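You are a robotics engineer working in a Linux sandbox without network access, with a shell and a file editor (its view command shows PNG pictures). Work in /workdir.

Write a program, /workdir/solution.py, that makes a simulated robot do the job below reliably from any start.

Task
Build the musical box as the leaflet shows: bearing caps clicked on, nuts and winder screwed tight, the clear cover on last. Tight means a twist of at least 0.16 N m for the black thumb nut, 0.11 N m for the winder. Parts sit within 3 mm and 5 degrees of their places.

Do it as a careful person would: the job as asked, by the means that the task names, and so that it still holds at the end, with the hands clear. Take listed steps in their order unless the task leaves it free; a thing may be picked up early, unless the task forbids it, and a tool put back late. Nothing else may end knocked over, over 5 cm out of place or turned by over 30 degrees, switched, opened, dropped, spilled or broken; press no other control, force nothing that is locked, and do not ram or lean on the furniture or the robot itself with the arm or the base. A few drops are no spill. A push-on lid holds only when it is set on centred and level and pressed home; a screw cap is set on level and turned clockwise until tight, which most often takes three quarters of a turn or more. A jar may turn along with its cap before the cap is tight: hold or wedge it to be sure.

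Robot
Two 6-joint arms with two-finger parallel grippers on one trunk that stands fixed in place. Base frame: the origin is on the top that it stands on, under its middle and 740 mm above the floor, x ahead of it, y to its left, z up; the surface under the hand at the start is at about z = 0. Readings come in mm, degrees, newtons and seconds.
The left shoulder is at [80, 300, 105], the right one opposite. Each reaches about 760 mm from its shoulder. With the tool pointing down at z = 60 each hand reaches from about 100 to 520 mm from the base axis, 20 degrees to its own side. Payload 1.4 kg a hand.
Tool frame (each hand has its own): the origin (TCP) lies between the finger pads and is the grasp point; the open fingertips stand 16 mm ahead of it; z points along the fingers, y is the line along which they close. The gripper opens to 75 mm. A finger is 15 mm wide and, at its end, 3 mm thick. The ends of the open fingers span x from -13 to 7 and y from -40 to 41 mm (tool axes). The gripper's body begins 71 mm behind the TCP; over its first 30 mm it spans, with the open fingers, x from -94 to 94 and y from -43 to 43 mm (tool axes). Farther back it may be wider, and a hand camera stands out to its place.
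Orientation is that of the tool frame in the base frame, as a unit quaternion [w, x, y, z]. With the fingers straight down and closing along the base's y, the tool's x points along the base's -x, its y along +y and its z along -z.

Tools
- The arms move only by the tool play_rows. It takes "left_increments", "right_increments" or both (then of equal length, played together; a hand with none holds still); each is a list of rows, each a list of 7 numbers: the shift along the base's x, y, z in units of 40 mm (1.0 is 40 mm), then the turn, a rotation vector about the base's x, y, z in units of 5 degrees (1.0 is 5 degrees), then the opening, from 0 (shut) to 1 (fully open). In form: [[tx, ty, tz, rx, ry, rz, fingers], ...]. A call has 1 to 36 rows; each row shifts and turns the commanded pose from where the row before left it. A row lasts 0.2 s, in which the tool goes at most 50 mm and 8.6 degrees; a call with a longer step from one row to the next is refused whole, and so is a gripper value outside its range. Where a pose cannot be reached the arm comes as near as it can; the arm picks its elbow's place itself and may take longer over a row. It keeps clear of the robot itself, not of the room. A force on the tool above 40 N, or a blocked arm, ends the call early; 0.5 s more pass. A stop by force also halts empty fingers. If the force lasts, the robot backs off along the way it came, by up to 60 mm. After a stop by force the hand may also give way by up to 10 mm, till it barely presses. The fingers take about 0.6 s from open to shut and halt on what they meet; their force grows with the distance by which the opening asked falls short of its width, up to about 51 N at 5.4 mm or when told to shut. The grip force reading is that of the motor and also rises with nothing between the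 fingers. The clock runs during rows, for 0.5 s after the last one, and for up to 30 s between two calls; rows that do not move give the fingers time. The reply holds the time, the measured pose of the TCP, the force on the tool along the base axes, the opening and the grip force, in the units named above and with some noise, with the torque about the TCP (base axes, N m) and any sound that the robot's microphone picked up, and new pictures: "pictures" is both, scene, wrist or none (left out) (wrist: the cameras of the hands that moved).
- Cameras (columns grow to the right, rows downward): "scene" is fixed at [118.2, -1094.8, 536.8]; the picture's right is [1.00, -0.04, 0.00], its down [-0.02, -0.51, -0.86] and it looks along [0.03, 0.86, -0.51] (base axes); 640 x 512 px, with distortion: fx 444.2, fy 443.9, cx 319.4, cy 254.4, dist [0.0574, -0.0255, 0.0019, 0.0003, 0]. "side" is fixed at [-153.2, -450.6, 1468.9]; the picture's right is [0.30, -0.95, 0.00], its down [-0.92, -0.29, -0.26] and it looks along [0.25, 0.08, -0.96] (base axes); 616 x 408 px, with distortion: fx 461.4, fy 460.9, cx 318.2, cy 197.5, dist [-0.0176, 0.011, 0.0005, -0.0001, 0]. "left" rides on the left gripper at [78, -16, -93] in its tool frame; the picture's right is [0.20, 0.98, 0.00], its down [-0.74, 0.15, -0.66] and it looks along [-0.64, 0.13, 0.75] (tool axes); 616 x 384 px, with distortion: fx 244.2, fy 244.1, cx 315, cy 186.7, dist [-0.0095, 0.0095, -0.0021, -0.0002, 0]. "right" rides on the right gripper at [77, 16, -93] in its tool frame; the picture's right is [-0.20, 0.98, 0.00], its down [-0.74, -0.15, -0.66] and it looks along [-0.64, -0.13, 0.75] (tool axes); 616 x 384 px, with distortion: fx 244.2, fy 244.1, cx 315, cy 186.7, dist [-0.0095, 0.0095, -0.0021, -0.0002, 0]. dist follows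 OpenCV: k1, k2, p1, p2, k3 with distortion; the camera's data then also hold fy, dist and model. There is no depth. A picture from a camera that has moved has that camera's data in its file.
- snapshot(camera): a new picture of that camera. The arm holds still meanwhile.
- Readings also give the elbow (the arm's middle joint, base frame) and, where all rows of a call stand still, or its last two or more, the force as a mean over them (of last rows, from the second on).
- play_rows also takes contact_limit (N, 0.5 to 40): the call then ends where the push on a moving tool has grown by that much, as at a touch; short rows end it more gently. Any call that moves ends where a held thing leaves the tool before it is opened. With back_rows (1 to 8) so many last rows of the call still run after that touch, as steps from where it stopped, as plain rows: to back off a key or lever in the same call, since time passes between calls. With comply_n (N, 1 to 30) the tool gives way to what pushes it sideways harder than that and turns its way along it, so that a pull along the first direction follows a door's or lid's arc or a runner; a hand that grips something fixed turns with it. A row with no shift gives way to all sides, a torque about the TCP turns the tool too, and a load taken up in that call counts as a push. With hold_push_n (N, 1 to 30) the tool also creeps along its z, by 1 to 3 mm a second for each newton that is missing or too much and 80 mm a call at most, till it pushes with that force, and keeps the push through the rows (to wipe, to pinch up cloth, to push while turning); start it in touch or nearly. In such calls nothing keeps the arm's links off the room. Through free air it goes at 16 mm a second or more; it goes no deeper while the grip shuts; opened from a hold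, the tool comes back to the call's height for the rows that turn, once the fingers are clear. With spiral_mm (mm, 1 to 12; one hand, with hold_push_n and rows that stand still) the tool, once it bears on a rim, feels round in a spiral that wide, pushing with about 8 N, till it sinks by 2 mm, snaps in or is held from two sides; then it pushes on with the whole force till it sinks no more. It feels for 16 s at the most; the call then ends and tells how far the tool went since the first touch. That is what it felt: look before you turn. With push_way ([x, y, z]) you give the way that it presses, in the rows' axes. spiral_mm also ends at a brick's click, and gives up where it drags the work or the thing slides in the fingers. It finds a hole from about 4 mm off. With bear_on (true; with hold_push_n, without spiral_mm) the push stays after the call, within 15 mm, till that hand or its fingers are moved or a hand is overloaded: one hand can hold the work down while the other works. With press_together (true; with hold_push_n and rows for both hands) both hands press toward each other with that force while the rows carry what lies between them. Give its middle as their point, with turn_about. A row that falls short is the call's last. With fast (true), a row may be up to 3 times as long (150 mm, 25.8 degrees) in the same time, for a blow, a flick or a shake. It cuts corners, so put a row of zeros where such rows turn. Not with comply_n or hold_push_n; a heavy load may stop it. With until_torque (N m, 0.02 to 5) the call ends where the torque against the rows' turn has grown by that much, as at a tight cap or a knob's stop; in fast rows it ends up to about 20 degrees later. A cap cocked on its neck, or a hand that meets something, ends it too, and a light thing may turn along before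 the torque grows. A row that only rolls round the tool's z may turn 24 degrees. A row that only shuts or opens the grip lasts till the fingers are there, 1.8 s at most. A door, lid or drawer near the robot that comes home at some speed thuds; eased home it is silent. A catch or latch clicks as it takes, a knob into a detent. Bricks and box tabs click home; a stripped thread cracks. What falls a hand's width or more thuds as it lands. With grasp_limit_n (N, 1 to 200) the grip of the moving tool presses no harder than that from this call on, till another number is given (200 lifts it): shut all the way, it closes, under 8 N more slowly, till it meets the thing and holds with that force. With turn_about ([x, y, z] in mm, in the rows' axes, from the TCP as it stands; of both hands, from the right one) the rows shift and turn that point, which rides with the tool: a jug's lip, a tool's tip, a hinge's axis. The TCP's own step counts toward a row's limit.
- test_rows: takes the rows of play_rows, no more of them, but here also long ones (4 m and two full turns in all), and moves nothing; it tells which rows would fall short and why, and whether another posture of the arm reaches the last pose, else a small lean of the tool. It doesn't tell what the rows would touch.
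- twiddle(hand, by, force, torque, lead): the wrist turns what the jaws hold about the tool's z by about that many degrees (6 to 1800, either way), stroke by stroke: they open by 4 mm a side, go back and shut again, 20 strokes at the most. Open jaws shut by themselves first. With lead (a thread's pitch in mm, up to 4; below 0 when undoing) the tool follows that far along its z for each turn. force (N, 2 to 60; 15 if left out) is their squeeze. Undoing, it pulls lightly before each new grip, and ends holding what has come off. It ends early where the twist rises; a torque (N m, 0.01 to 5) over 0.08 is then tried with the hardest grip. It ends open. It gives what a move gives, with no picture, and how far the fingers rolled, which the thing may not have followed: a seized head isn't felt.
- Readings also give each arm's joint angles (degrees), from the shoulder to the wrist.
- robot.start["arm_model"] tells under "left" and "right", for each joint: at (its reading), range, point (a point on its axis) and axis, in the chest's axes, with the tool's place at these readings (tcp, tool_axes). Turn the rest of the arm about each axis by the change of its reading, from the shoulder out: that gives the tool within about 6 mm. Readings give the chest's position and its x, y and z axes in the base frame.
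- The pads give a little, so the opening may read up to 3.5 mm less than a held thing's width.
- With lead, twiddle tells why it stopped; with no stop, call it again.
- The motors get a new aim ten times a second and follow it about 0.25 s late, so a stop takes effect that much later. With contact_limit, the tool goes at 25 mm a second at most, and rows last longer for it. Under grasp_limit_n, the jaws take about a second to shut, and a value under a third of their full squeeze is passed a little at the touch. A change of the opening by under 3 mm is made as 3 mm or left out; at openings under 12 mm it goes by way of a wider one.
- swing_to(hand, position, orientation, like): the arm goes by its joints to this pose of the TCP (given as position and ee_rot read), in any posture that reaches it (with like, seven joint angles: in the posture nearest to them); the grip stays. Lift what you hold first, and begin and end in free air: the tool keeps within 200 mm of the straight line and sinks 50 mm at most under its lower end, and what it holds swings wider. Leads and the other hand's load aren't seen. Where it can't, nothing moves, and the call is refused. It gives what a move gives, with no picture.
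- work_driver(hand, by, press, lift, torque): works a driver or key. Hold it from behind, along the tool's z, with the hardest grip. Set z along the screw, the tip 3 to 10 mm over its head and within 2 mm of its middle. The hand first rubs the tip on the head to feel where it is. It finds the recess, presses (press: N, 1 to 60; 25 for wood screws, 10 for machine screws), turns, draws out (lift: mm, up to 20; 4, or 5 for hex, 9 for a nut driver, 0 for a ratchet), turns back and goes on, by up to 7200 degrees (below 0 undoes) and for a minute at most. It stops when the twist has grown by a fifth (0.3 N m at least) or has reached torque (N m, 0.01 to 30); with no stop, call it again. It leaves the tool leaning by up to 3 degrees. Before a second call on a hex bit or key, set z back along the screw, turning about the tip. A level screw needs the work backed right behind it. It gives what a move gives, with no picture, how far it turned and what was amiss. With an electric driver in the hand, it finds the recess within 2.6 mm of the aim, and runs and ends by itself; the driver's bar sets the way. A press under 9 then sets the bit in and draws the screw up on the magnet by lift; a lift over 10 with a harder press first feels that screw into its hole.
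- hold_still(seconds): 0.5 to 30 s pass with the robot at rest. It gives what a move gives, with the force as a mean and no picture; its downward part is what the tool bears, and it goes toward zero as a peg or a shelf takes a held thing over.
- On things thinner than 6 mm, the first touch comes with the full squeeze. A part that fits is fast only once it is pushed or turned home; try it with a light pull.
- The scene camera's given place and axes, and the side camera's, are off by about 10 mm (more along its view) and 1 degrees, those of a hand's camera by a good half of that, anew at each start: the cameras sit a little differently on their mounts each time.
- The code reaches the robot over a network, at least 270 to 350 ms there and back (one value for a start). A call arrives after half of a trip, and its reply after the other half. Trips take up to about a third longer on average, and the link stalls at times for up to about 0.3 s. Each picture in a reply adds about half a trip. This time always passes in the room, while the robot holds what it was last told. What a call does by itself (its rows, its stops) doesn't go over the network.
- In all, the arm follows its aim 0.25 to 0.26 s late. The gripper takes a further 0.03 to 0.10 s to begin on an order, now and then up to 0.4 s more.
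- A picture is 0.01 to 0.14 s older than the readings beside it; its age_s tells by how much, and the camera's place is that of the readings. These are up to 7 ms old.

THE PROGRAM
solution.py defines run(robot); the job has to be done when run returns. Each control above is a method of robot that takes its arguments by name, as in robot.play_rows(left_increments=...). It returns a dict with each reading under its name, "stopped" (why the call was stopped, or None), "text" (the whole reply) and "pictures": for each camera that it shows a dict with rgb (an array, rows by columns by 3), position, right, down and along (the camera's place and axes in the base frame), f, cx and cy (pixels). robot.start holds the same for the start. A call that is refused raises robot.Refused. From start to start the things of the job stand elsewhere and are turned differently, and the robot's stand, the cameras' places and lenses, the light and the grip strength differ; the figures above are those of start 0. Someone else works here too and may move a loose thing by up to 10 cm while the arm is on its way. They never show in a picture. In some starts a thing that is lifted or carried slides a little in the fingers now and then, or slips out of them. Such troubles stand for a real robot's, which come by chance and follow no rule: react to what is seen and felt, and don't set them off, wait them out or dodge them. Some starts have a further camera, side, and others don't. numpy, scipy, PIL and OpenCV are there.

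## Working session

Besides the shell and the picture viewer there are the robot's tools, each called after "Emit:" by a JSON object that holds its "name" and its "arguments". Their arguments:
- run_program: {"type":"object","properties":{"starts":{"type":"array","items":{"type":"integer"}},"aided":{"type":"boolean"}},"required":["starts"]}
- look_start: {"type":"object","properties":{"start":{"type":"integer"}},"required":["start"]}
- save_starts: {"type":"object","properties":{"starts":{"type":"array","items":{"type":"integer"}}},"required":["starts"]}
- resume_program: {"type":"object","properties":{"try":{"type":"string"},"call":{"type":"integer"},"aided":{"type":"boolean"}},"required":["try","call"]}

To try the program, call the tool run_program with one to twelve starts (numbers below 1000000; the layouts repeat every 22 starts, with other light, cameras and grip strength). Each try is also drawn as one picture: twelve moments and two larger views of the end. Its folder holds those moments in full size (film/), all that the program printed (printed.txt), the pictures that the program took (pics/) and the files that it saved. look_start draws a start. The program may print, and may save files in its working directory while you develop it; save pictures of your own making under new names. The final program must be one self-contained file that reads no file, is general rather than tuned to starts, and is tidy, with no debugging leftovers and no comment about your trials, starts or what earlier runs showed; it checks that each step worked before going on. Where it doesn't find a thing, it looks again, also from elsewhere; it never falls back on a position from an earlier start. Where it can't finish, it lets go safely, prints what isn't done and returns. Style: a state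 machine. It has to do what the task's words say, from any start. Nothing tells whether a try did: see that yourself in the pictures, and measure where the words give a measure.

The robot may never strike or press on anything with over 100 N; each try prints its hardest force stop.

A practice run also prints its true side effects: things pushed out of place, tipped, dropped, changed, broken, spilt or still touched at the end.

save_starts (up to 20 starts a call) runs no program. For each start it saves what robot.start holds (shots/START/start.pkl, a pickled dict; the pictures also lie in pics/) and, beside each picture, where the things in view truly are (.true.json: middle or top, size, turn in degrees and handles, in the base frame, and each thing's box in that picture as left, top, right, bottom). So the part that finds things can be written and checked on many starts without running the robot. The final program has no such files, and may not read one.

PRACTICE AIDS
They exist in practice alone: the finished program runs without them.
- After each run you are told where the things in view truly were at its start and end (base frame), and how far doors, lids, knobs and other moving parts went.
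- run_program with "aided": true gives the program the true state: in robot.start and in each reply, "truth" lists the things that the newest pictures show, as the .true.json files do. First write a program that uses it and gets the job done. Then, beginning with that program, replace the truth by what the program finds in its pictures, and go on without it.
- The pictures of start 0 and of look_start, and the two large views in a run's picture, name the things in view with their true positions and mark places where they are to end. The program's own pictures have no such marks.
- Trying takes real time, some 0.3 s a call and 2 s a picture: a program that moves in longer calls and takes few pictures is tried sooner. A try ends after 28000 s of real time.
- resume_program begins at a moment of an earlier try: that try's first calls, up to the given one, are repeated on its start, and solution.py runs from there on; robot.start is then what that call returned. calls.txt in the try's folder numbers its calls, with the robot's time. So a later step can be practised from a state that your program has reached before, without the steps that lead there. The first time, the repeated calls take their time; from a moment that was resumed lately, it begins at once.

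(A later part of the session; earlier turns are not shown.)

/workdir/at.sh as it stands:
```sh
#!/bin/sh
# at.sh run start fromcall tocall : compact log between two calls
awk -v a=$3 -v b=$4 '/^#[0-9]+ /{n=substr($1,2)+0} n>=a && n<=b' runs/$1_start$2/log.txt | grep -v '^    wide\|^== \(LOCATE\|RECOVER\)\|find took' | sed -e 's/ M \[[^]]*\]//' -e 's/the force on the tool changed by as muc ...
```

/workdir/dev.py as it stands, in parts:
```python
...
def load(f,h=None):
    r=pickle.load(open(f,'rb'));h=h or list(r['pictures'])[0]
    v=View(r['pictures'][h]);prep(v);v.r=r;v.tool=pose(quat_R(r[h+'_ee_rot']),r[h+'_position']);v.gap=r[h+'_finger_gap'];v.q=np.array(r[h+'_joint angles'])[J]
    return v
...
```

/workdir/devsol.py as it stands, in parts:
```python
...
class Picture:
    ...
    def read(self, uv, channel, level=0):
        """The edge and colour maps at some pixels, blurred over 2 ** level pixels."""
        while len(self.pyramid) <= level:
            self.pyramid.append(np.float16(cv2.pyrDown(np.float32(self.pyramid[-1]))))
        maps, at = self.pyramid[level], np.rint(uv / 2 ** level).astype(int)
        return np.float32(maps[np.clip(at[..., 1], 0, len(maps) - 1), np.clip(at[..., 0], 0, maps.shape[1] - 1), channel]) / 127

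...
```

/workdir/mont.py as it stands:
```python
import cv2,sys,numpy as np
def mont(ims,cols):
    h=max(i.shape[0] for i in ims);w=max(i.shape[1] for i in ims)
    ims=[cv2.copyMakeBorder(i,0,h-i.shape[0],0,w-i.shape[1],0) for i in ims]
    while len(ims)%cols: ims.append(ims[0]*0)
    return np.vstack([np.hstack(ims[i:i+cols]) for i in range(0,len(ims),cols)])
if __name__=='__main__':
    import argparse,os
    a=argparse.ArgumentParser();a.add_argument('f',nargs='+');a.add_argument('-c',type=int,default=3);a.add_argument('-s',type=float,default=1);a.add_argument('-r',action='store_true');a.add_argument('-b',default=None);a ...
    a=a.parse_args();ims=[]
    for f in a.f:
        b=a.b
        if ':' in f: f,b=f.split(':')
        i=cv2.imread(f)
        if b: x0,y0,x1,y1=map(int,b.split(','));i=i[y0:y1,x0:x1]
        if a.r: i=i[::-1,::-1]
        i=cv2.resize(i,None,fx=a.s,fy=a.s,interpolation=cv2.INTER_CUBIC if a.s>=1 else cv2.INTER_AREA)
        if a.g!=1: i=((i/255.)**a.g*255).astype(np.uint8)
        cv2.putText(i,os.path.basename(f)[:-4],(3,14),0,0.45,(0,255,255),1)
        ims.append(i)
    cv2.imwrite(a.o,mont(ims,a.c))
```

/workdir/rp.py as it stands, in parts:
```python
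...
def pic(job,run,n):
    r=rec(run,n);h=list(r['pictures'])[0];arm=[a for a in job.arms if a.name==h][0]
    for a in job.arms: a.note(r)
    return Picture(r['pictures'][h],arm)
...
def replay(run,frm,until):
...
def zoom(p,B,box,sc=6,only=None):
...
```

View /workdir/v/a.png

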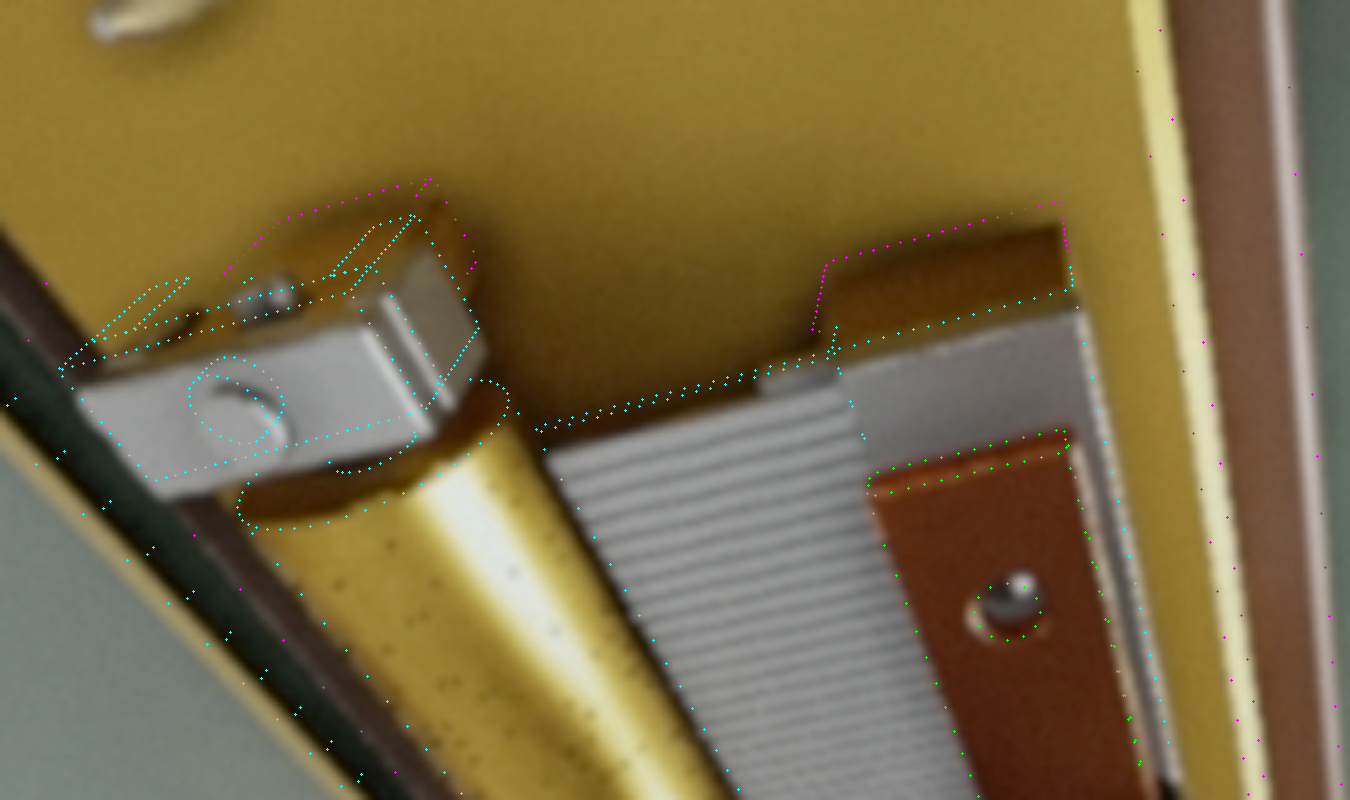

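```bash
cd /workdir; cat runs/017_start27/printed.txt | cut -c1-150; W=200 ./at.sh 017 27 56 160 | grep -v 'comb rest\|cylinder rest' | head -170
```

```text
setback at call 55 set_down cap it slipped out of the fingers
setback at call 108 grasp cap the arm fell short
setback at call 234 grasp cap it is not where it was
setback at call 254 locate cap it is not to be found
Not done: cap, cap, comb, bar, nut, nut, barrel, winder, brake, wheel, cover. Stopped at the cap: it is not to be found.
#56 t179 r n2 [0. 0. 0. 0. 0. 0.] -> p [119.7, 57.8, 31.3] F [-0.4, 1.0, 1.5] gap 11.8 0.2 
#57 t180 r n5 [0.4 -0.3 30. -0. -0. 0.] -> p [120.1, 58.3, 58.8] F [-0.3, -0.5, 0.1] gap 11.8 0.1 
#58 t182 r n3 [-4. -32.1 71.7 2.4 -0.7 -10.1] pic -> p [116.8, 27.2, 129.4] F [0.4, 0.3, 0.0] gap 11.8 0.0 
#60 t185 r n5 [-39.7 -25.1 61.1 9.3 -3.8 -30.2] pic -> p [78.3, 1.9, 192.8] F [0.5, 0.8, 0.9] gap 11.8 0.0 
#61 t188 r n9 [68.2 -12.6 -3.3 0.2 0.6 60.] pic -> p [145.5, -11.8, 189.7] F [0.3, 0.2, -0.6] gap 11.8 0.1 
#63 t197 r n32 [-139.2 -421.2 -19.5 1.8 9.3 -246.4] pic -> p [7.1, -434.1, 169.6] F [0.7, -1.0, 0.0] gap 0.0 38.4 
#65 t200 r n8 [120.3 7.5 0.6 0.4 0. 49.3] pic -> p [126.9, -424.5, 169.3] F [0.0, -0.8, -0.4] gap 0.0 38.7 
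#67 t204 r n8 [73.4 94.7 0.9 0. -0.1 50.5] pic -> p [199.8, -330.4, 170.1] F [0.3, 0.1, 0.1] gap 0.0 38.9 
#69 t207 r n8 [-26.8 118.8 0.1 -0.1 -0.1 50.1] pic -> p [173.4, -211.9, 171.2] F [0.0, -0.6, -0.5] gap 0.0 38.6 
#71 t210 r n8 [-108.4 55.3 -1. -0.2 0.1 50.1] pic -> p [64.8, -157.4, 170.1] F [0.1, 0.2, -0.2] gap 0.0 38.6 
#72 t213 r n7 [188.1 128.8 -34.9 0.3 -0. -30.3] pic -> p [252.0, -28.6, 135.0] F [-0.7, -1.6, -0.5] gap 0.0 38.5 
#73 t215 r n5 [110.8 -132.8 0.2 0.1 0.3 -29.9] pic -> p [361.6, -161.6, 133.8] F [0.1, 0.0, -0.3] gap 0.0 38.6 
#74 t217 r n6 [25.9 -198.6 1.4 -0. 0.1 -35.1] pic -> p [390.0, -360.3, 138.8] F [-0.4, 1.0, 0.6] gap 0.0 39.0 
#75 t220 r n7 [-117.8 -196.3 -3.6 -0.1 -0. -39.9] pic -> p [272.3, -555.0, 134.4] F [-0.5, 0.0, 0.2] gap 0.0 38.4 
 FOUND cap [419.73 -548.78 5.] yaw 75 merit 0.34
== PLAN cap [call 75, setbacks 1]
 leg right 11 [159.59 -161.87 5.] part at [419.73 -548.78 5.] cpu 7.4
== GRASP cap [call 78, setbacks 1]
#79 t239 r n9 [153.8 7.7 -85. -9.5 -7. 57.] pic -> p [424.4, -547.0, 48.5] F [-0.7, 0.4, 0.3] gap 41.1 0.1 
 meas cap sup 0.66 share 0.86 surp 0.8 [0.53 1. 1.] [-2.35 0.26 0.75 0.23 0.2 0.01]
 meas nut sup 0.81 share 0.68 surp 1.2 [0.75 1. 0.96] [-1.3 -1.09 0.86 0.17 0.03 -3.29]
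 meas brake sup 0.70 share 0.90 surp 1.6 [0.78 1. 0.96] [-1.95 1.54 0.33 -0.04 0.49 -0.76]
#80 t241 r n3 [1.7 -2.6 -14.9 -0.2 0.3 0.6] pic -> p [426.3, -549.6, 33.4] F [-1.6, 1.3, 0.0] gap 41.1 0.0 
 meas cap sup 0.65 share 0.84 surp 1.7 [0.51 1. 0.99] [-0.41 -0.25 0.13 0.26 0.16 0.23]
#81 t244 r n7 [-0.2 -0.5 -22.1 -0. -0.1 0.2] conta=5.0 pic -> p [426.9, -550.6, 18.3] F [-0.8, 0.6, -0.4] gap 41.1 0.1 STOP row 7 (right hand): contact
 feel [421.43 -575.34 -0.04] 0
 meas cap sup 0.71 share 0.84 surp 0.9 [0.5 1. 0.96] [0.11 0.24 -0.35 0.12 0.05 0.04]
#82 t245 r n2 [-0.9 0.7 1.5 0.1 0.2 0.2] conta=5.0 -> p [426.6, -550.3, 18.5] F [0.9, -0.3, -0.1] gap 41.1 0.1 
#83 t246 r n1 [0. 0. 0. 0. 0. 0.] -> p [426.2, -549.8, 18.6] F [1.0, -0.4, 1.5] gap 26.3 49.7 
#84 t248 r n3 [0.1 0.2 30. 0. -0. -0.] pic -> p [426.1, -549.8, 48.7] F [-0.2, -0.4, -0.5] gap 26.3 50.0 
 meas cap sup 0.57 share 0.65 surp 1.4 [0.43 1. 1.] [-0.15 1.1 -0.56 0.89 -0. 0.03]
== PLAN cap [call 84, setbacks 1]
 leg right * [162.75 -216.04 5.] part at [418.8 -550.59 36.28] cpu 7.2
== SET_DOWN cap [call 88, setbacks 1]
#95 t267 r n23 [-270.4 340.8 -10.8 -28. -6.5 143.5] pic -> p [155.4, -210.4, 37.7] F [-1.0, -0.1, -1.4] gap 26.3 49.9 
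 meas cap sup 0.76 share 0.65 surp 1.9 [0.4 1. 1.] [0.2 -0.45 0.2 -1.97 -0.45 -0.62]
#96 t269 r n3 [-0. 1.6 -15.7 -1.4 -0.8 0.4] -> p [154.6, -208.3, 22.6] F [-0.1, 0.0, 0.8] gap 26.3 50.1 
#97 t271 r n8 [0.7 -0.4 -12.5 -0.5 0. -0.1] conta=4.0 -> p [155.8, -207.8, 17.2] F [-0.8, 0.7, 0.5] gap 26.3 49.8 STOP row 6 (right hand): contact
#98 t272 r n2 [0. 0. 0. 0. 0. 0.] -> p [155.7, -207.8, 17.2] F [-0.6, -0.8, 0.4] gap 37.0 0.0 
#99 t274 r n3 [0.3 -0.2 29.9 -0. 0. 0.] pic -> p [155.4, -207.4, 46.7] F [-0.2, -0.2, 0.0] gap 37.0 0.1 
 meas cap sup 0.67 share 0.84 surp 1.1 [0.54 1. 0.74] [-0.14 0.76 1.01 -0.26 0.33 -0.01]
== PLAN cap [call 99, setbacks 1]
 leg right 15 [156. -40. 0.] part at [162.99 -214.54 5.03] cpu 5.5
== GRASP cap [call 102, setbacks 1]
#106 t285 r n9 [-3.4 6.1 1.2 -31.4 -27.1 -3.3] pic -> p [153.6, -203.1, 47.9] F [0.1, -1.7, 1.3] gap 41.1 0.0 
 meas cap sup 0.68 share 0.87 surp 2.4 [0.83 1. 0.65] [1.15 1.65 -3.07 -0.51 0.27 -0.48]
#107 t287 r n3 [-0.7 -1.4 -15.2 1. 0.1 0.] pic -> p [153.2, -203.7, 33.5] F [-0.9, -0.2, 0.1] gap 41.1 0.1 
 meas cap sup 0.65 share 0.87 surp 1.9 [0.78 1. 0.55] [0.15 0.76 0.03 -0.63 -0.06 -0.24]
#108 t289 r n7 [-0.7 -0.8 -22.4 0.6 0.2 0.1] conta=5.0 pic -> p [152.7, -203.4, 23.5] F [-0.3, -0.3, 0.5] gap 41.1 0.0 right hand out of reach, approached as far as the arm can: row 4 (row 4: the arm 
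!! SETBACK the arm fell short @ play < probe < feel_table < take < grasp
#109 t291 r n5 [0.4 -0.4 29.8 -0. 0. -0.] -> p [152.5, -204.6, 52.7] F [-0.2, 0.4, -0.4] gap 41.1 0.0 
== PLAN cap [call 109, setbacks 2]
#110 test 31 left hand would fall short: row 22, 23, 24, 25, 26, 27, 28, 29, 30, 31 (row 22: the arm would meet the other arm; short by 13.0 mm and 4.0 degrees; no clear posture reaches the last pose 
#111 test 26 left hand would fall short: row 20, 21, 22, 23, 24, 25, 26 (row 20: the arm would meet the other arm; short by 45.0 mm and 6.0 degrees; no clear posture reaches the last pose from here; i
 leg left 7 [156. -96. 0.] part at [163.74 -217.43 5.2] cpu 4.9
== GRASP cap [call 112, setbacks 2]
#117 t305 r n25 [22.2 -259.2 117.3 31.3 -12.1 -181.6] -> p [175.1, -462.6, 170.0] F [0.2, 0.9, -0.9] gap 41.1 0.1 
#118 t312 l n24 [-19.3 -663.5 -123.6 8.8 -32.3 -109.8] pic -> p [158.3, -200.4, 49.9] F [0.5, 0.2, 1.1] gap 41.1 0.1 
 meas cap sup 0.65 share 0.83 surp 1.9 [0.59 1. 1.] [-3.66 -1.36 -2.55 0.53 0.83 -0.01]
#119 t314 l n3 [4.5 1. -19.9 -0.3 -0.3 0.6] pic -> p [162.4, -198.9, 29.4] F [-0.3, -0.3, -0.5] gap 41.1 0.1 
 meas cap sup 0.59 share 0.80 surp 3.1 [0.62 0.98 0.9] [0. -1.23 -0.85 -0.17 -0.12 0.25]
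#120 t316 l n7 [1. -1.6 -22.9 -0.3 0.1 -0.] conta=5.0 pic -> p [162.1, -199.4, 16.6] F [-0.2, 1.4, 0.0] gap 41.1 0.0 STOP row 5 (left hand): contactc 
 feel [144.09 -225.33 3.12] 0
 meas cap sup 0.67 share 0.79 surp 1.7 [0.77 0.99 0.6] [0.46 0.13 0.22 -0.1 0.14 0.06]
#121 t318 l n2 [-0.4 0.3 -0.1 -0. 0.2 0.1] conta=5.0 -> p [162.3, -199.3, 17.1] F [-0.1, -1.3, 2.1] gap 41.1 0.1 
#122 t319 l n1 [0. 0. 0. 0. 0. 0.] -> p [162.0, -199.6, 16.7] F [-0.3, -0.6, 1.2] gap 25.9 49.7 
#123 t321 l n4 [0.3 0.6 30.1 0. 0. -0.] pic -> p [162.9, -198.1, 44.8] F [-0.8, 0.3, -0.7] gap 25.9 50.2 
 meas cap sup 0.80 share 0.56 surp 2.9 [0.9 0.97 0.06] [-0.07 -0.83 0.19 -6.1 0.09 0.35]
== PLAN cap [call 123, setbacks 2]
#125 test 24 right hand would fall short: row 12, 13, 14, 15, 16, 17, 18, 19, 20, 21, 22, 23, 24 (row 12: the arm would meet the other arm; short by 16.0 mm and 4.0 degrees; no clear posture reaches t
 leg left * [156. -96. 0.] part at [167.76 -215.02 31.04] cpu 1.7
== SET_DOWN cap [call 125, setbacks 2]
#129 t330 l n22 [-11.8 102.2 -1.3 91.6 -38.9 -89.8] pic -> p [153.2, -95.8, 47.6] F [0.2, 0.0, 0.1] gap 25.9 50.2 
 meas cap sup 0.76 share 0.60 surp 0.6 [0.91 1. 1.] [-0.02 -0.03 0.61 -0.19 0.06 -0.02]
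#130 t332 l n4 [-2.6 -0.5 -20.5 0.2 0.1 -0.2] -> p [150.1, -96.7, 25.1] F [0.1, 1.0, 0.3] gap 25.9 49.8 
#131 t334 l n7 [0.4 0.1 -10. 0.1 0.1 -0.1] conta=4.0 -> p [150.8, -96.3, 20.5] F [-0.2, -0.1, -0.1] gap 25.9 50.0 STOP row 6 (left hand): contactc 
#132 t336 l n2 [0. 0. 0. 0. 0. 0.] -> p [149.3, -96.5, 21.1] F [-0.2, -0.2, -0.2] gap 37.0 0.1 
#133 t338 l n4 [0.4 0.6 30.1 0. 0. -0.] pic -> p [150.0, -96.2, 50.0] F [0.0, 0.6, -1.1] gap 37.0 0.0 
 meas cap sup 0.77 share 0.79 surp 1.6 [0.86 1. 0.99] [0.49 3.63 0.21 0.68 -0.14 -0.51]
== PLAN cap [call 133, setbacks 2]
#134 test 24 right hand would fall short: row 18, 19, 20, 21, 22, 23, 24 (row 18: the arm would meet the other arm; short by 13.0 mm and 6.0 degrees; no clear posture reaches the last pose from here; 
 leg right 1 last part at [154.49 -95.69 0.01] cpu 0.0
== GRASP cap [call 134, setbacks 2]
#138 t347 l n31 [24.7 560. 120. -49.7 -1.7 221.3] -> p [174.3, 464.7, 170.3] F [0.2, 0.5, 0.9] gap 37.0 0.0 
#139 t351 r n13 [-22.6 368.4 -114.5 -6.3 -10.2 64.2] pic -> p [152.5, -94.4, 55.3] F [-1.0, -0.5, 0.4] gap 41.1 0.1 
 meas cap sup 0.64 share 0.84 surp 0.7 [0.57 1. 1.] [-2.77 0.74 0.04 0.08 0.06 -0.47]
#140 t353 r n2 [-0.3 -2.5 -10.6 -0.1 -0.1 -0.5] pic -> p [151.6, -96.5, 45.0] F [0.1, 0.4, 1.0] gap 41.1 0.0 
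 meas cap sup 0.64 share 0.82 surp 1.5 [0.55 1. 1.] [0.09 0.32 -0.08 0.51 0.12 0.06]
#141 t355 r n5 [0.3 -0.1 -19.5 -0.1 0.6 0.1] conta=5.0 -> p [153.9, -97.2, 25.3] F [0.1, 0.3, -0.3] gap 41.1 0.1 
#142 t356 r n1 [0. 0. 0. 0. 0. 0.] -> p [153.5, -97.2, 24.8] F [-0.4, -0.4, 1.3] gap 25.9 49.6 
#143 t358 r n3 [0.4 -0.3 29.8 -0. 0. -0.] pic -> p [153.5, -97.0, 54.6] F [-0.9, -0.3, -0.8] gap 25.9 50.1 
 meas cap sup 0.66 share 0.71 surp 1.2 [0.48 1. 0.74] [-0.06 -0.04 0.53 -2.27 0.05 0.04]
== PLAN cap [call 143, setbacks 2]
 leg right * last part at [153.23 -98.86 29.96] cpu 0.0
== INSERT cap [call 143, setbacks 2]
#144 t362 r n14 [144.1 -0.3 48.4 3.7 11.2 80.7] pic -> p [297.9, -98.5, 102.6] F [0.1, 0.1, -0.5] gap 25.9 50.0 
 off [0.21 -1.39 26.68] tilt 0.5
 meas cap sup 0.65 share 0.71 surp 2.3 [0.41 0.98 0.48] [0.1 0.54 -0.17 3.74 -0.42 -0.17]
 meas base sup 0.67 share 0.26 surp 0.9 [] [0.33 -0.35 0.49 -0.11 -0.06 0.01]
#145 t364 r n3 [-0. 2.2 -9.1 -3.5 -0. 0.2] conta=8.0 pic -> p [297.0, -95.7, 95.6] F [-0.8, -0.5, 1.8] gap 25.9 49.5 
 off [-0.92 0.64 19.16] tilt 0.2
 meas cap sup 0.68 share 0.68 surp 1.3 [0.42 0.98 0.32] [0.11 0.35 0.02 1.56 -0.43 -0.21]
 meas base sup 0.68 share 0.25 surp 3.1 [] [-0.6 0.42 0.14 -0.1 0.08 0.15]
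#146 t366 r n2 [0.4 0.2 -4. -1.7 0.3 0.3] -> p [297.2, -95.8, 94.7] F [-1.1, -1.1, 10.6] gap 25.9 50.3 
 off [-0.09 -0.07 18.23] tilt 0.7
#147 t367 r n2 [0.2 0.3 -3.1 -0.6 0.3 0.2] -> p [297.0, -95.0, 93.7] F [-0.5, -0.6, 15.9] gap 25.9 49.8 
 off [-0.25 0.42 17.23] tilt 0.4
#148 t368 r n2 [0.4 -0.5 -2.1 0.1 0.4 0.] -> p [297.5, -94.9, 92.4] F [-1.2, 1.1, 16.3] gap 25.9 50.5 
 off [0.11 0.57 15.92] tilt 0.1
#149 t370 r n6 [-0.1 -0.5 -8.8 -0. 0.1 0.1] conta=6.0 -> p [297.8, -93.1, 90.8] F [-0.7, -0.7, 2.6] gap 25.9 49.4 STOP row 4 (right hand): contact
 off [0.44 2.57 14.29] tilt 0.5
#150 t387 r n2 [0. 0. 0. 0. 0. 0.] hold_=6.0 spira=3 push_=[0, 0, -1] -> p [296.2, -92.3, 87.2] F [-1.5, 0.1, 6.5] gap 25.9 50.0 the right tool went since the first touch: [-1.8, 0.9, -3.4]
 off [-1.73 2.85 10.67] tilt 1.5
#151 t389 r n6 [-0.1 0.1 -13.6 0. -0. -0.] conta=6.0 -> p [296.3, -91.5, 87.7] F [0.4, -0.1, 1.4] gap 25.9 50.9 STOP row 2 (right hand): contact
 off [-1.65 3.79 11.16] tilt 1.4
#152 t405 r n2 [0. 0. 0. 0. 0. 0.] hold_=6.0 spira=3 push_=[0, 0, -1] -> p [297.7, -93.8, 75.3] F [0.5, 0.8, -0.3] gap 25.9 50.0 STOP row 2 (right hand): it sank and bears again, or is held from two s
 off [0.43 2.48 -1.2] tilt 2.0
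#153 t407 r n10 [-0.2 0.1 -17.9 0. -0. -0.] conta=14 -> p [296.8, -93.9, 74.9] F [-1.3, 0.1, 0.6] gap 25.9 50.5 STOP row 4 (right hand): contact
 off [-0.46 2.39 -1.6] tilt 2.0
#154 t409 r n13 [-0.2 0.2 -23.4 0. -0. -0.] conta=25 -> p [297.2, -93.6, 73.9] F [-0.5, -0.5, 10.6] gap 25.9 50.1 STOP row 9 (right hand): contact
 off [0.1 3. -2.58] tilt 2.7
#155 t412 r n16 [-0.3 0.2 -29.4 0. -0. -0.] conta=37 -> p [296.7, -90.7, 72.6] F [-0.6, -0.2, 10.4] gap 25.9 49.6 STOP row 10 (right hand): the force on the tool passed its limit at 43 N (the readin 
 off [-0.18 6.28 -3.89] tilt 3.7
#156 t414 r n2 [0. 0. 0. 0. 0. 0.] -> p [297.3, -90.5, 73.3] F [0.1, 0.6, -0.6] gap 32.9 0.1 
#157 t416 r n3 [0.3 -0.2 29.9 -0. 0. 0.] pic -> p [294.4, -93.1, 98.4] F [0.2, -0.1, 0.3] gap 32.9 0.1 
== PRESS cap [call 157, setbacks 2]
#158 t417 r n2 [3.3 -3.1 19.2 -5.1 -0.8 -1.] pic -> p [298.7, -96.3, 119.2] F [-0.8, -0.4, -0.7] gap 14.1 0.0 
 meas base sup 0.71 share 0.27 surp 0.8 [] [-0.01 0. 0.15 -0.08 0.05 0.09]
#159 t419 r n3 [-1.2 0.4 -23.6 -0.3 -0. -0.2] -> p [296.3, -97.1, 95.7] F [-0.9, -1.1, 0.7] gap 14.1 0.1 
#160 t420 r n2 [1.2 1.1 -1.1 0.3 -0.2 0.2] -> p [297.8, -95.7, 93.9] F [-0.4, 0.1, 0.5] gap 14.1 0.0 
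```

```bash
cd /workdir; for f in runs/01[0-7]_start*/log.txt; do awk -v f=$(echo $f | cut -d/ -f2) '/^== /{st=$2" "$3} /^#/{if (want) {print f, want, "(no off)"}; want=""} /heard:.*(snap|click)/{match($0,/conta=[0-9.]*/); c=substr($0,RSTART,RLENGTH); match($0,/-> p \[[^]]*\]/); want=st" "$1" "$3" "c" "substr($0,RSTART,RLENGTH)} /^      off/{if (want) {print f, want, $0; want=""}} /SITS/{if (st=="VERIFY cap") print "         ", $0}' $f; done | sed -e 's/  */ /g' | cut -c1-170; python - <<'E'
import json
for t in json.load(open('/workdir/shots/0/pics/000_side.true.json'))['things']: print(t['name'],t['size'],t['foot_top_z'])
E
```

```text
015_start0 INSERT cap #73 r conta=6.0 -> p [288.9, -89.5, 76.2] off [-0.41 0.83 0.69] tilt 0.4
015_start1 INSERT cap #75 l conta=6.0 -> p [296.6, 201.5, 77.7] off [-0.54 0.01 0.32] tilt 0.2
017_start22 INSERT cap #132 r conta=14 -> p [289.4, -88.3, 77.2] off [ 0.82 -0.5 0.22] tilt 0.2
 SITS True [-0.07 -0.59 1.9 ] tilt 2.7
017_start23 INSERT cap #78 l conta=6.0 -> p [296.3, 201.4, 78.8] off [-0.71 -0.42 0.46] tilt 0.3
 SITS True [-0.28 -0.28 -0.57] tilt 0.3
017_start23 INSERT cap #120 l conta=6.0 -> p [295.3, 60.2, 78.8] off [ 0.45 -0.12 -0.19] tilt 0.3
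 SITS True [0.05 0.17 0.77] tilt 1.7
017_start24 INSERT cap #103 r conta=14 -> p [300.0, 101.4, 80.8] off [-0.04 1.58 -0.06] tilt 0.8
 SITS True [-0.1 -0.3 1.32] tilt 1.6
017_start24 INSERT cap #128 l conta=6.0 -> p [295.6, -34.2, 82.5] off [-0.66 -0.37 1.89] tilt 0.5
 SITS True [-0.28 0.2 1.23] tilt 1.5
 SITS True [-0.89 1. 2.87] tilt 2.7
 SITS False [-0.67 0.57 5.29] tilt 2.5
 SITS False [ 0.47 -1.84 -4.11] tilt 1.3
 SITS False [ 1.14 -1.62 6.46] tilt 5.0
 SITS False [-0.12 0.11 -1.1 ] tilt 5.4
 SITS True [ 0.23 -2.02 1.2 ] tilt 3.5
017_start25 INSERT cap #187 l conta=14 -> p [295.2, 58.5, 78.2] off [ 1.02 -1.22 -0.29] tilt 0.6
 SITS True [-0.29 0.26 1.7 ] tilt 2.0
017_start26 INSERT cap #63 l conta=6.0 -> p [297.8, 202.0, 81.4] off [-0.74 -0.74 1.45] tilt 0.5
 SITS True [-0.06 -0.51 2.21] tilt 2.0
017_start26 INSERT cap #91 l conta=6.0 -> p [293.7, 53.0, 81.3] off [-0.05 1.21 1.98] tilt 0.6
 SITS True [-0.36 0.73 2.26] tilt 0.5
 SITS False [ -1.08 0.21 -14.17] tilt 3.4
 SITS False [ -1.03 0.25 -14.7 ] tilt 3.0
 SITS False [ -1.08 0.27 -14.47] tilt 3.1
 SITS False [ -1.16 0.28 -14.34] tilt 3.3
 SITS False [ -1.36 0.42 -14.03] tilt 3.4
 SITS False [ -1.15 0.37 -14.29] tilt 3.3
017_start28 INSERT cap #93 l conta=6.0 -> p [298.5, 207.8, 74.4] off [-0.31 -0.51 1.17] tilt 0.4
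 SITS True [-0.41 -0.67 0.88] tilt 1.9
017_start28 INSERT cap #126 l conta=6.0 -> p [299.9, 81.8, 75.7] off [ 0.07 -0.49 0.51] tilt 0.3
 SITS True [-0.08 0.27 1.21] tilt 2.3
017_start30 INSERT cap #133 r conta=14 -> p [295.3, -92.4, 77.6] off [-0.33 1.09 0.97] tilt 0.5
 SITS True [-0.14 -0.01 0.56] tilt 0.4
017_start30 INSERT cap #285 r conta=14 -> p [295.5, -220.7, 76.4] off [-0.12 -0.66 1.62] tilt 0.9
 SITS True [-0.05 -0.7 2.44] tilt 1.4
017_start31 INSERT cap #93 l conta=6.0 -> p [299.2, 203.9, 78.6] off [-0.14 0.09 1.02] tilt 0.3
 SITS True [-0.05 -0.3 0.66] tilt 0.7
017_start31 INSERT cap #150 l conta=6.0 -> p [292.2, 66.7, 77.8] off [-0.47 -0.03 1.38] tilt 0.2
 SITS True [-0.16 0.33 1.84] tilt 1.9
pinned cylinder [139.0, 34.0, 34.0] [-3.0, 34.0]
steel comb [100.0, 54.0, 6.0] [14.0, 20.0]
copper clamp bar [92.0, 18.0, 4.0] [14.0, 18.0]
spring barrel [41.0, 41.0, 21.0] [0.0, 21.0]
governor wheel [32.0, 32.0, 18.0] [0.0, 18.0]
air brake [32.0, 15.0, 24.0] [0.0, 24.0]
clear cover [240.0, 130.0, 99.0] [0.0, 99.0]
bearing cap [10.0, 27.0, 21.0] [0.0, 10.0]
bearing cap [10.0, 27.0, 21.0] [0.0, 10.0]
black thumb nut [23.0, 23.0, 13.0] [0.0, 13.0]
black thumb nut [23.0, 23.0, 13.0] [0.0, 13.0]
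winder [32.0, 12.0, 29.0] [-4.0, 15.0]
front strip [253.0, 14.0, 24.0] [0.0, 24.0]
fall board [253.0, 15.0, 30.0] [0.0, 30.0]
black piano key [12.0, 200.0, 29.0] [0.0, 29.0]
black piano key [12.0, 200.0, 29.0] [0.0, 29.0]
```

```bash
cd /workdir; python - <<'E'
exec(open('/workdir/rp.py').read())
run='017_start27'
job=replay(run,143,145);B=job.belief;p=pic(job,run,145)
a=zoom(p,B,(215,90,415,250),4)
job=replay(run,143,157);B=job.belief;p=pic(job,run,157)
b=zoom(p,B,(215,70,415,230),4,['base'])
cv2.imwrite('/workdir/v/a.png',np.hstack([a,b]))
E
```

```text
(no output)
```

View /workdir/v/a.png

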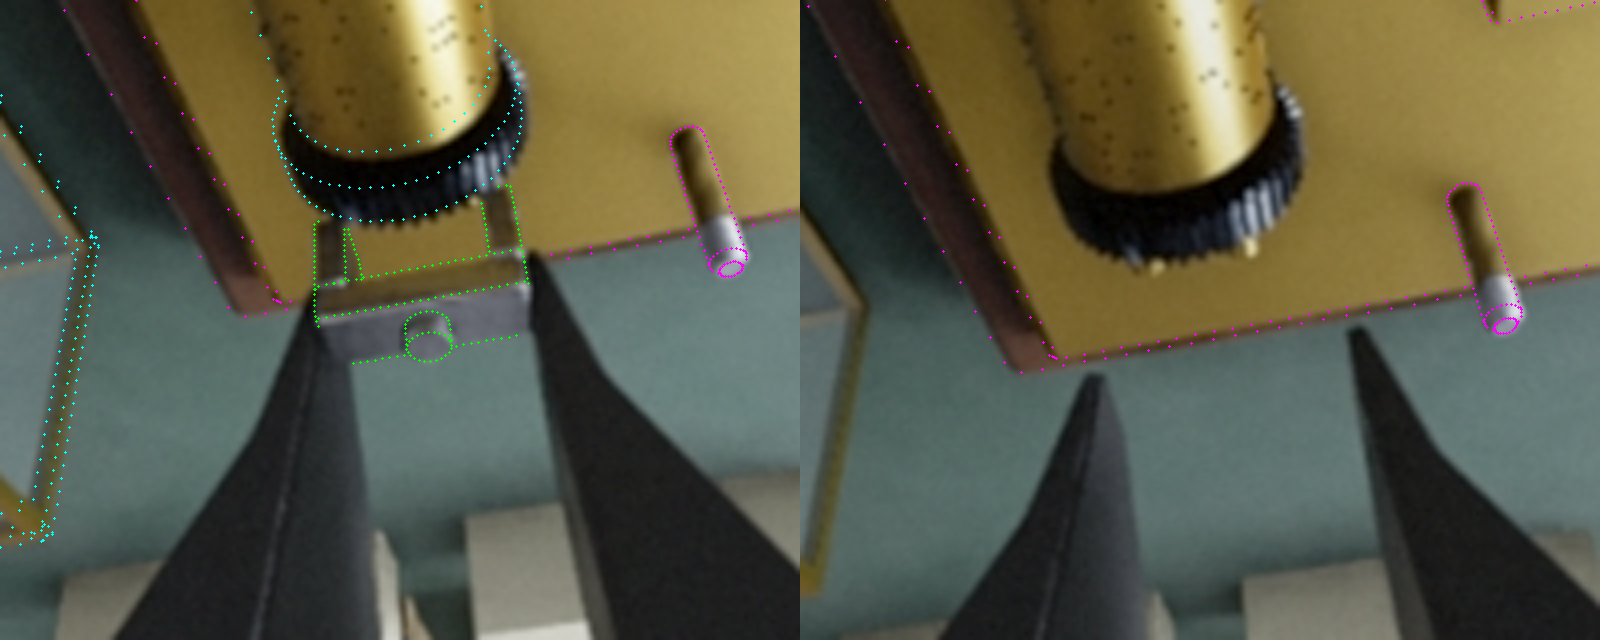

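```bash
cd /workdir; W=220 ./at.sh 017 30 466 490 | head -70; grep -h 'setback' runs/017_start29/printed.txt
```

```text
#466 t1249 r n3 [0.3 0.1 29.9 -0. -0. 0.] pic -> p [109.3, -560.8, 55.3] F [-0.5, -0.1, -1.1] gap 33.6 50.1 
 meas barrel sup 0.77 share 0.71 surp 1.0 [0.72 1. 1.] [-0.22 -0.23 0.66 -0.11 0. -0.07]
== PLAN barrel [call 466, setbacks 0]
 leg right * last part at [102.65 -556.78 28.85] cpu 0.0
== INSERT barrel [call 466, setbacks 0]
#467 t1254 r n16 [140.4 495.3 50.9 6.8 -0.2 -59.3] pic -> p [249.3, -68.1, 108.4] F [-0.9, -0.8, -1.8] gap 33.6 49.9 
 off [-0.16 -2.81 48.72] tilt 0.2
 meas barrel sup 0.69 share 0.71 surp 0.4 [0.66 1. 0.01] [-0. -0.05 -0.04 -0.01 0.1 -0.29]
 meas base sup 0.64 share 0.35 surp 1.4 [] [-0.55 -0.17 -0.19 0.18 0.11 -0.05]
#468 t1256 r n4 [-0. 2.4 -12.3 0.2 0.2 -0.1] conta=8.0 pic -> p [249.9, -64.7, 96.1] F [0.8, -0.4, -1.4] gap 33.6 50.0 
 off [0.83 0.82 36.2] tilt 0.3
 meas barrel sup 0.69 share 0.70 surp 0.3 [0.65 1. 0.] [-0.05 -0.01 0.16 -0.03 -0.07 -0.21]
 meas base sup 0.62 share 0.33 surp 3.5 [] [-0.64 0.71 -0.28 0.05 0.06 0.14]
#469 t1258 r n2 [-1.1 -0.8 -2.5 0.4 0.3 0.2] -> p [248.7, -65.0, 93.1] F [-0.7, 1.3, -1.1] gap 33.6 49.2 
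 off [-0.24 0.47 33.72] tilt 0.5
#470 t1259 r n2 [0.1 -0.5 0.5 -0.1 -0.5 0.2] -> p [248.7, -65.2, 93.1] F [0.4, 0.2, -0.9] gap 33.6 50.1 
 off [-0.05 0.26 33.67] tilt 0.1
#471 t1261 r n5 [0.1 -0.2 -7.5 -0.1 0. -0.] conta=6.0 -> p [248.9, -66.0, 85.9] F [0.5, -0.1, -0.4] gap 33.6 49.9 
 off [0.19 -0.52 26.45] tilt 0.3
#472 t1264 r n11 [-0.2 0.1 -29.4 -0. 0. 0.] conta=6.0 -> p [248.7, -65.2, 59.7] F [1.5, 1.1, 1.8] gap 33.6 49.8 STOP row 11 (right hand): contact
 off [-0.01 0.22 0.2] tilt 0.2
#473 t1266 r n2 [0. 0. 0. 0. 0. 0.] -> p [248.8, -65.3, 59.7] F [-0.3, 0.4, -0.3] gap 40.6 0.0 
#474 t1267 r n3 [0.2 -0.1 30. 0. -0. -0.] pic -> p [249.8, -65.7, 89.1] F [-0.6, 0.1, 0.1] gap 40.6 0.2 
== VERIFY barrel [call 474, setbacks 0]
 meas base sup 0.60 share 0.39 surp 1.2 [] [-0.47 -0.29 -0.1 0.05 0.1 0.01]
 insp barrel sup 0.69 share 0.84 surp 0.9 [0.61 1. 0.] [0.55 0.04 -0.03 -0.43 0.25 -1.6]
 SITS True [0.41 -0.36 -0.03] tilt 0.5
== NEXT_STEP winder [call 474, setbacks 0]
== PLAN winder [call 474, setbacks 0]
 leg right * part at [458.73 -302.44 9.87] cpu 0.7
== GRASP winder [call 474, setbacks 0]
#475 t1273 r n15 [210. -238.8 -36.3 2.5 -25.1 77.8] pic -> p [460.1, -304.2, 56.4] F [-0.1, -0.2, -0.8] gap 36.8 0.1 
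 meas winder sup 0.62 share 0.88 surp 0.6 [0.96 0.99 0.93] [-0.41 0.57 -0.09 -0.13 -1.06 0.15]
 meas comb rest sup 0.82 share 0.17 surp 0.9 [0.93 0.96 0.72] [-1.5 0.79 -0.09 -0.08 -0.1 -0.01]
 meas cover sup 0.59 share 0.72 surp 2.2 [0.54 0.74 0.33] [0.11 0.01 -0.14 0.37 0.39 0.15]
#476 t1275 r n2 [-0.4 0.9 -13.2 0.4 0.5 -0.9] pic -> p [458.4, -303.8, 41.8] F [0.5, -0.6, 0.4] gap 36.8 0.1 
 meas winder sup 0.64 share 0.88 surp 4.3 [0.97 1. 0.94] [1. -0.52 -0.46 -0.56 0.37 -0.14]
#477 t1277 r n2 [2.2 -0. 0.2 -0.5 0.3 -0.1] -> p [461.7, -303.2, 40.6] F [-0.9, 0.4, -0.7] gap 36.8 0.1 
#478 t1279 r n8 [-1.2 -0.6 -25.1 -0. -0.1 0.2] conta=5.0 pic -> p [459.0, -303.8, 22.4] F [0.0, -0.3, 0.0] gap 36.8 0.1 STOP row 8 (right hand): contact
 feel [462.33 -322.32 -0.23] 0
 meas winder sup 0.60 share 0.87 surp 0.9 [0.93 1. 0.93] [-0.21 -0.33 -0.14 -0.24 0.07 0.01]
#479 t1281 r n2 [1.5 0.3 0.3 -0.2 -0.1 0.3] conta=5.0 -> p [460.5, -304.0, 22.9] F [-0.6, 0.7, -0.5] gap 36.8 0.1 
#480 t1282 r n1 [0. 0. 0. 0. 0. 0.] -> p [461.1, -303.4, 23.4] F [-0.6, 0.6, 0.1] gap 10.1 49.9 
#481 t1284 r n3 [0.2 0. 30. 0. -0. 0.] pic -> p [461.2, -303.9, 50.9] F [-0.1, -0.2, -0.1] gap 10.1 49.8 
 meas winder sup 0.56 share 0.75 surp 2.0 [0.83 0.99 0.99] [-0.48 -0.99 0.62 -3.44 0.89 -0.46]
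== PLAN winder [call 481, setbacks 0]
== HAND_OVER winder [call 481, setbacks 0]
#482 t1289 r n17 [-215.8 276.8 129.4 51.8 61.5 -41.6] pic -> p [247.9, -28.2, 181.4] F [0.8, -1.0, 0.5] gap 10.1 50.1 
 meas winder sup 0.54 share 0.75 surp 2.1 [0.74 0.71 0.62] [-0.26 -0.7 0.58 -1.07 0.68 0.61]
#483 t1295 l n18 [38.1 -448.3 35.8 25.4 -37. -114.1] pic -> p [211.3, 16.9, 206.8] F [0.1, 0.2, 0.6] gap 45.2 0.0 
 meas winder sup 0.40 share 0.79 surp 2.7 [0.9 0.55 0.15] [-3.22 10.24 -2.35 1.96 -1.85 -0.25]
#484 t1298 l n8 [27.3 -15. -11.3 -2. 0.5 -1.7] conta=8.0 pic -> p [239.4, 2.0, 195.5] F [0.2, -0.1, -0.2] gap 45.2 0.1 
 meas winder sup 0.35 share 0.81 surp 3.9 [0.75 0.3 0.17] [-0.38 0.29 2.24 0.5 -0.63 -1.22]
#485 t1300 l n1 [0. 0. 0. 0. 0. 0.] -> p [239.4, 2.0, 195.5] F [0.3, -0.6, -0.1] gap 45.2 0.2 
#486 t1301 l n4 [-31.2 20. 24.4 0. -0.3 -0.] -> p [207.3, 21.4, 218.1] F [-0.6, 0.1, -0.3] gap 45.2 0.1 
!! SETBACK the other hand does not see it @ hand_over < hand_over
== PLAN winder [call 486, setbacks 1]
== HAND_OVER winder [call 486, setbacks 1]
#487 t1307 l n18 [-32.6 442.4 -48.1 -24.1 38.6 114.8] -> p [176.2, 464.6, 172.1] F [0.2, -1.0, -1.8] gap 45.2 0.1 
#488 t1311 r n13 [-17.1 25.7 73.7 20.3 -58.7 -42.6] pic -> p [228.7, -0.2, 253.4] F [0.9, 1.2, -0.3] gap 9.9 49.4 
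 meas winder sup 0.49 share 0.75 surp 0.8 [0.9 0.4 0.] [-0.1 0.09 -0.56 -0.53 0.08 0.23]
#489 t1315 l n15 [59.9 -394.7 68.5 -59.6 -50.5 -43.] pic -> p [234.9, 70.2, 238.1] F [0.7, -0.2, 0.1] gap 45.2 0.1 
 meas winder sup 0.59 share 0.85 surp 1.9 [0.99 0.12 0.] [-2.16 1.61 2.38 3.91 0.72 3.38]
#490 t1318 l n7 [9.8 -25.3 -0.4 0.3 0.2 -0.1] conta=8.0 pic -> p [244.9, 45.7, 238.4] F [-0.5, 1.4, -0.6] gap 45.2 0.0 
 meas winder sup 0.58 share 0.81 surp 2.7 [0.99 0.07 0.] [-2.85 3.14 1.73 7.18 3. 2.13]
setback at call 39 plan cap no hand can take it there
setback at call 40 plan cap no hand can take it there
setback at call 40 plan cap no hand can take it there
setback at call 74 set_down cap it slipped out of the fingers
setback at call 80 plan cap no hand can take it there
setback at call 89 grasp cap the fingers met something on their way down
setback at call 100 grasp cap the fingers met something on their way down
setback at call 110 grasp cap the fingers met something on their way down
setback at call 120 grasp cap the fingers met something on their way down
setback at call 130 grasp cap the fingers met something on their way down
setback at call 140 grasp cap the fingers met something on their way down
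```

```bash
cd /workdir; W=220 ./at.sh 017 31 161 180 | head -50; W=220 ./at.sh 017 29 75 89 | head -50
```

```text
#161 t377 r n10 [-205.4 55.4 -17.5 -0.8 -2.5 -63.1] pic -> p [268.3, -85.4, 69.9] F [1.2, 0.2, -0.1] gap 0.0 42.2 STOP row 5 (right hand): the held thing left the tool; the commanded pose is now the 
!! SETBACK it slipped out of the fingers @ play < follow < move < travel < set_down < set_down
#162 t379 r n3 [-19.9 -23. 58.2 1.2 -0.6 -12.4] pic -> p [248.3, -108.0, 127.0] F [0.5, 0.2, 0.4] gap 0.0 42.1 
 FOUND comb [306.34 -78.18 22.19] yaw -16 merit 0.56
== PLAN comb [call 162, setbacks 1]
 leg left 5 last part at [306.34 -78.18 22.19] cpu 0.0
== GRASP comb [call 162, setbacks 1]
#163 t385 r n13 [-73.6 -355.8 43. 0.6 -3.2 -102.6] -> p [174.4, -464.6, 170.5] F [0.3, -0.1, 0.3] gap 0.0 42.2 
#164 t390 l n22 [120.7 -548.9 -98.2 4.1 -4.9 -159.1] pic -> p [296.8, -85.1, 72.8] F [-0.3, 0.5, 0.2] gap 68.1 0.1 
 meas comb sup 0.51 share 1.00 surp 4.0 [0.9 0.98 0.87] [4.85 7.64 -7.51 1.08 -0.04 -1.57]
 meas comb rest sup 0.66 share 0.64 surp 1.9 [0.77 0.98 0.81] [-0.92 0.88 -0.39 -0.69 0.08 -0.28]
 meas cylinder rest sup 0.63 share 0.80 surp 2.1 [0.94 0.92 0.66] [-2.46 3.7 0.52 0.22 0.27 -0.43]
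 meas cover sup 0.00 share 0.00 surp 0.0 [0. 0. 0.] [0. 0. 0. 0. 0. 0.]
#165 t393 l n3 [6.9 5.6 -23.1 1.2 -0.2 -1.8] pic -> p [302.6, -79.0, 48.5] F [0.0, -0.7, 1.8] gap 68.1 0.1 
 meas comb sup 0.46 share 1.00 surp 4.7 [0.9 0.9 0.77] [1.74 -0.5 -1.85 -0.33 -0.04 0.02]
#166 t394 l n2 [2.6 -1.2 -1.4 -0.3 -0.3 0.2] -> p [304.8, -80.7, 47.8] F [-0.7, 1.1, 0.3] gap 68.1 0.0 
#167 t396 l n4 [0.4 0.2 -14.6 -0.2 0.1 0.3] conta=5.0 -> p [306.1, -80.0, 32.6] F [1.7, -1.4, 0.4] gap 68.1 0.0 
#168 t398 l n1 [0. 0. 0. 0. 0. 0.] -> p [306.6, -80.3, 33.0] F [0.2, 0.4, -0.2] gap 0.0 42.8 
!! SETBACK the fingers did not close on it @ close_on < take < grasp
#169 t399 l n2 [0. 0. 0. 0. 0. 0.] -> p [306.4, -80.8, 33.0] F [-0.1, -0.2, 0.2] gap 11.8 0.0 
#170 t401 l n5 [0.1 0.6 30. -0. -0. 0.] -> p [306.3, -80.3, 62.1] F [-0.4, 0.7, -0.4] gap 11.8 0.0 
== PLAN comb [call 170, setbacks 2]
 leg left 5 last part at [314.52 -71.61 15.57] cpu 0.4
== GRASP comb [call 170, setbacks 2]
#171 t403 l n2 [-1.2 0.4 1.3 0.3 0.4 -0.] pic -> p [305.7, -79.5, 63.2] F [-0.4, 1.9, -0.7] gap 68.8 0.0 
 meas comb sup 0.55 share 1.00 surp 4.4 [0.84 1. 0.86] [-5.24 4.43 -2.24 1.07 -0.48 0.93]
 meas comb rest sup 0.69 share 0.68 surp 2.3 [0.81 0.96 0.87] [-2.05 -0.24 0.49 -0.63 -0.01 0.66]
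 meas cylinder rest sup 0.67 share 0.73 surp 1.1 [0.93 0.96 0.68] [-0.26 -0.11 0.53 0.3 0.12 0.7]
 meas cover sup 0.00 share 0.00 surp 0.0 [0. 0. 0.] [0. 0. 0. 0. 0. 0.]
#172 t406 l n3 [-4.3 5.3 -15.1 0.5 -0.8 0.9] pic -> p [300.1, -74.6, 47.8] F [0.9, -1.0, 0.4] gap 68.8 0.0 
 meas comb sup 0.55 share 1.00 surp 3.5 [0.83 1. 0.88] [-1.34 -0.8 -0.78 -0.19 -0.26 0.01]
#173 t408 l n5 [-0.3 -0.1 -16.4 -0. -0.5 0.1] conta=5.0 -> p [300.3, -74.1, 33.8] F [-0.6, 1.7, 0.9] gap 68.8 0.1 
#174 t409 l n1 [0. 0. 0. 0. 0. 0.] -> p [300.8, -74.4, 32.5] F [-0.5, 0.9, -0.5] gap 0.0 41.9 
!! SETBACK the fingers did not close on it @ close_on < take < grasp
#175 t411 l n2 [0. 0. 0. 0. 0. 0.] -> p [300.8, -74.3, 32.5] F [-0.3, -0.2, -1.2] gap 11.8 0.0 
#176 t413 l n5 [0.2 0.6 30. -0. -0. 0.] -> p [300.4, -74.3, 61.9] F [0.0, 0.2, -0.2] gap 11.8 0.1 
== PLAN comb [call 176, setbacks 3]
#177 test 27 right hand would fall short: row 9, 10, 11, 12, 13, 14, 15, 16, 17, 18, 19, 20, 21, 22, 23, 24, 25, 26, 27 (row 9: the arm would meet the other arm; short by 6.0 mm and 2.0 degrees; another posture of
 leg right 0 [156. -48. 0.] part at [310.17 -65.72 14.06] cpu 0.3
== GRASP comb [call 178, setbacks 3]
#179 t419 l n21 [-125.7 538.1 108.1 -5.4 3.8 159.6] -> p [175.7, 463.5, 171.2] F [0.2, 0.6, 1.1] gap 11.8 0.1 
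#180 t424 r n17 [136.6 380.2 -108.5 -0.7 3.6 126.2] pic -> p [310.6, -84.6, 62.9] F [-0.6, 0.2, 0.0] gap 68.1 0.1 
 meas comb sup 0.44 share 0.94 surp 3.2 [0.87 0.98 0.87] [1.5 -9.76 -1.09 -0.29 -0.38 -1.35]
 meas comb rest sup 0.69 share 0.70 surp 2.5 [0.87 0.95 0.84] [1.66 -0.43 1.45 0.33 -0.37 0.03]
 meas cylinder rest sup 0.67 share 0.39 surp 1.3 [0.95 0.93 0.64] [1.2 -2.48 0.08 0.02 -0.09 -0.12]
#76 t218 r n11 [-9.2 -31.4 83.8 -26.6 39. 54.4] pic -> p [121.2, -115.8, 131.3] F [-0.1, -0.8, -0.2] gap 0.0 32.0 
#78 t221 r n4 [-40.5 -61.2 46.5 17.5 -7.4 -10.] pic -> p [80.5, -177.1, 178.7] F [0.3, 0.5, -0.6] gap 0.0 31.8 
#80 t225 r n4 [35.9 -12.3 -1.2 1.1 -1.7 19.6] pic -> p [117.4, -190.8, 176.0] F [0.2, -0.2, 1.1] gap 0.0 32.4 
== PLAN cap [call 80, setbacks 4]
!! SETBACK no hand can take it there @ __init__ < plan
== PLAN cap [call 80, setbacks 5]
#85 test 25 left hand would fall short: row 22, 23, 24, 25 (row 22: the arm would meet the other arm; short by 32.0 mm and 6.0 degrees; no clear posture reaches the last pose from here; it does with the tool turn
 leg right * [88.41 -177.87 5.] part at [154.85 -246.02 5.03] cpu 10.1
== GRASP cap [call 85, setbacks 5]
#87 t247 r n20 [58.4 -60.7 -125.3 -11. 29.3 -117.2] pic -> p [172.7, -251.7, 52.5] F [0.4, -0.8, 0.9] gap 39.2 0.1 
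 meas cap sup 0.53 share 0.87 surp 1.3 [0.64 1. 0.77] [-1.64 -0.67 -1.92 -0.06 1.16 0.47]
#88 t249 r n3 [2.3 3.2 -18.5 -0.2 -0.3 0.6] pic -> p [176.0, -248.4, 33.6] F [-0.1, 0.0, 0.4] gap 39.2 0.0 
 meas cap sup 0.63 share 0.87 surp 1.3 [0.47 1. 0.65] [-0.11 0.34 0.05 -0.23 -0.25 0.33]
#89 t250 r n7 [-1.2 -0. -21.5 -0.3 -0.1 -0.1] conta=5.0 pic -> p [174.2, -247.5, 29.8] F [0.4, -0.5, 0.3] gap 39.2 0.0 STOP row 3 (right hand): contact
!! SETBACK the fingers met something on their way down @ feel_table < take < grasp
```

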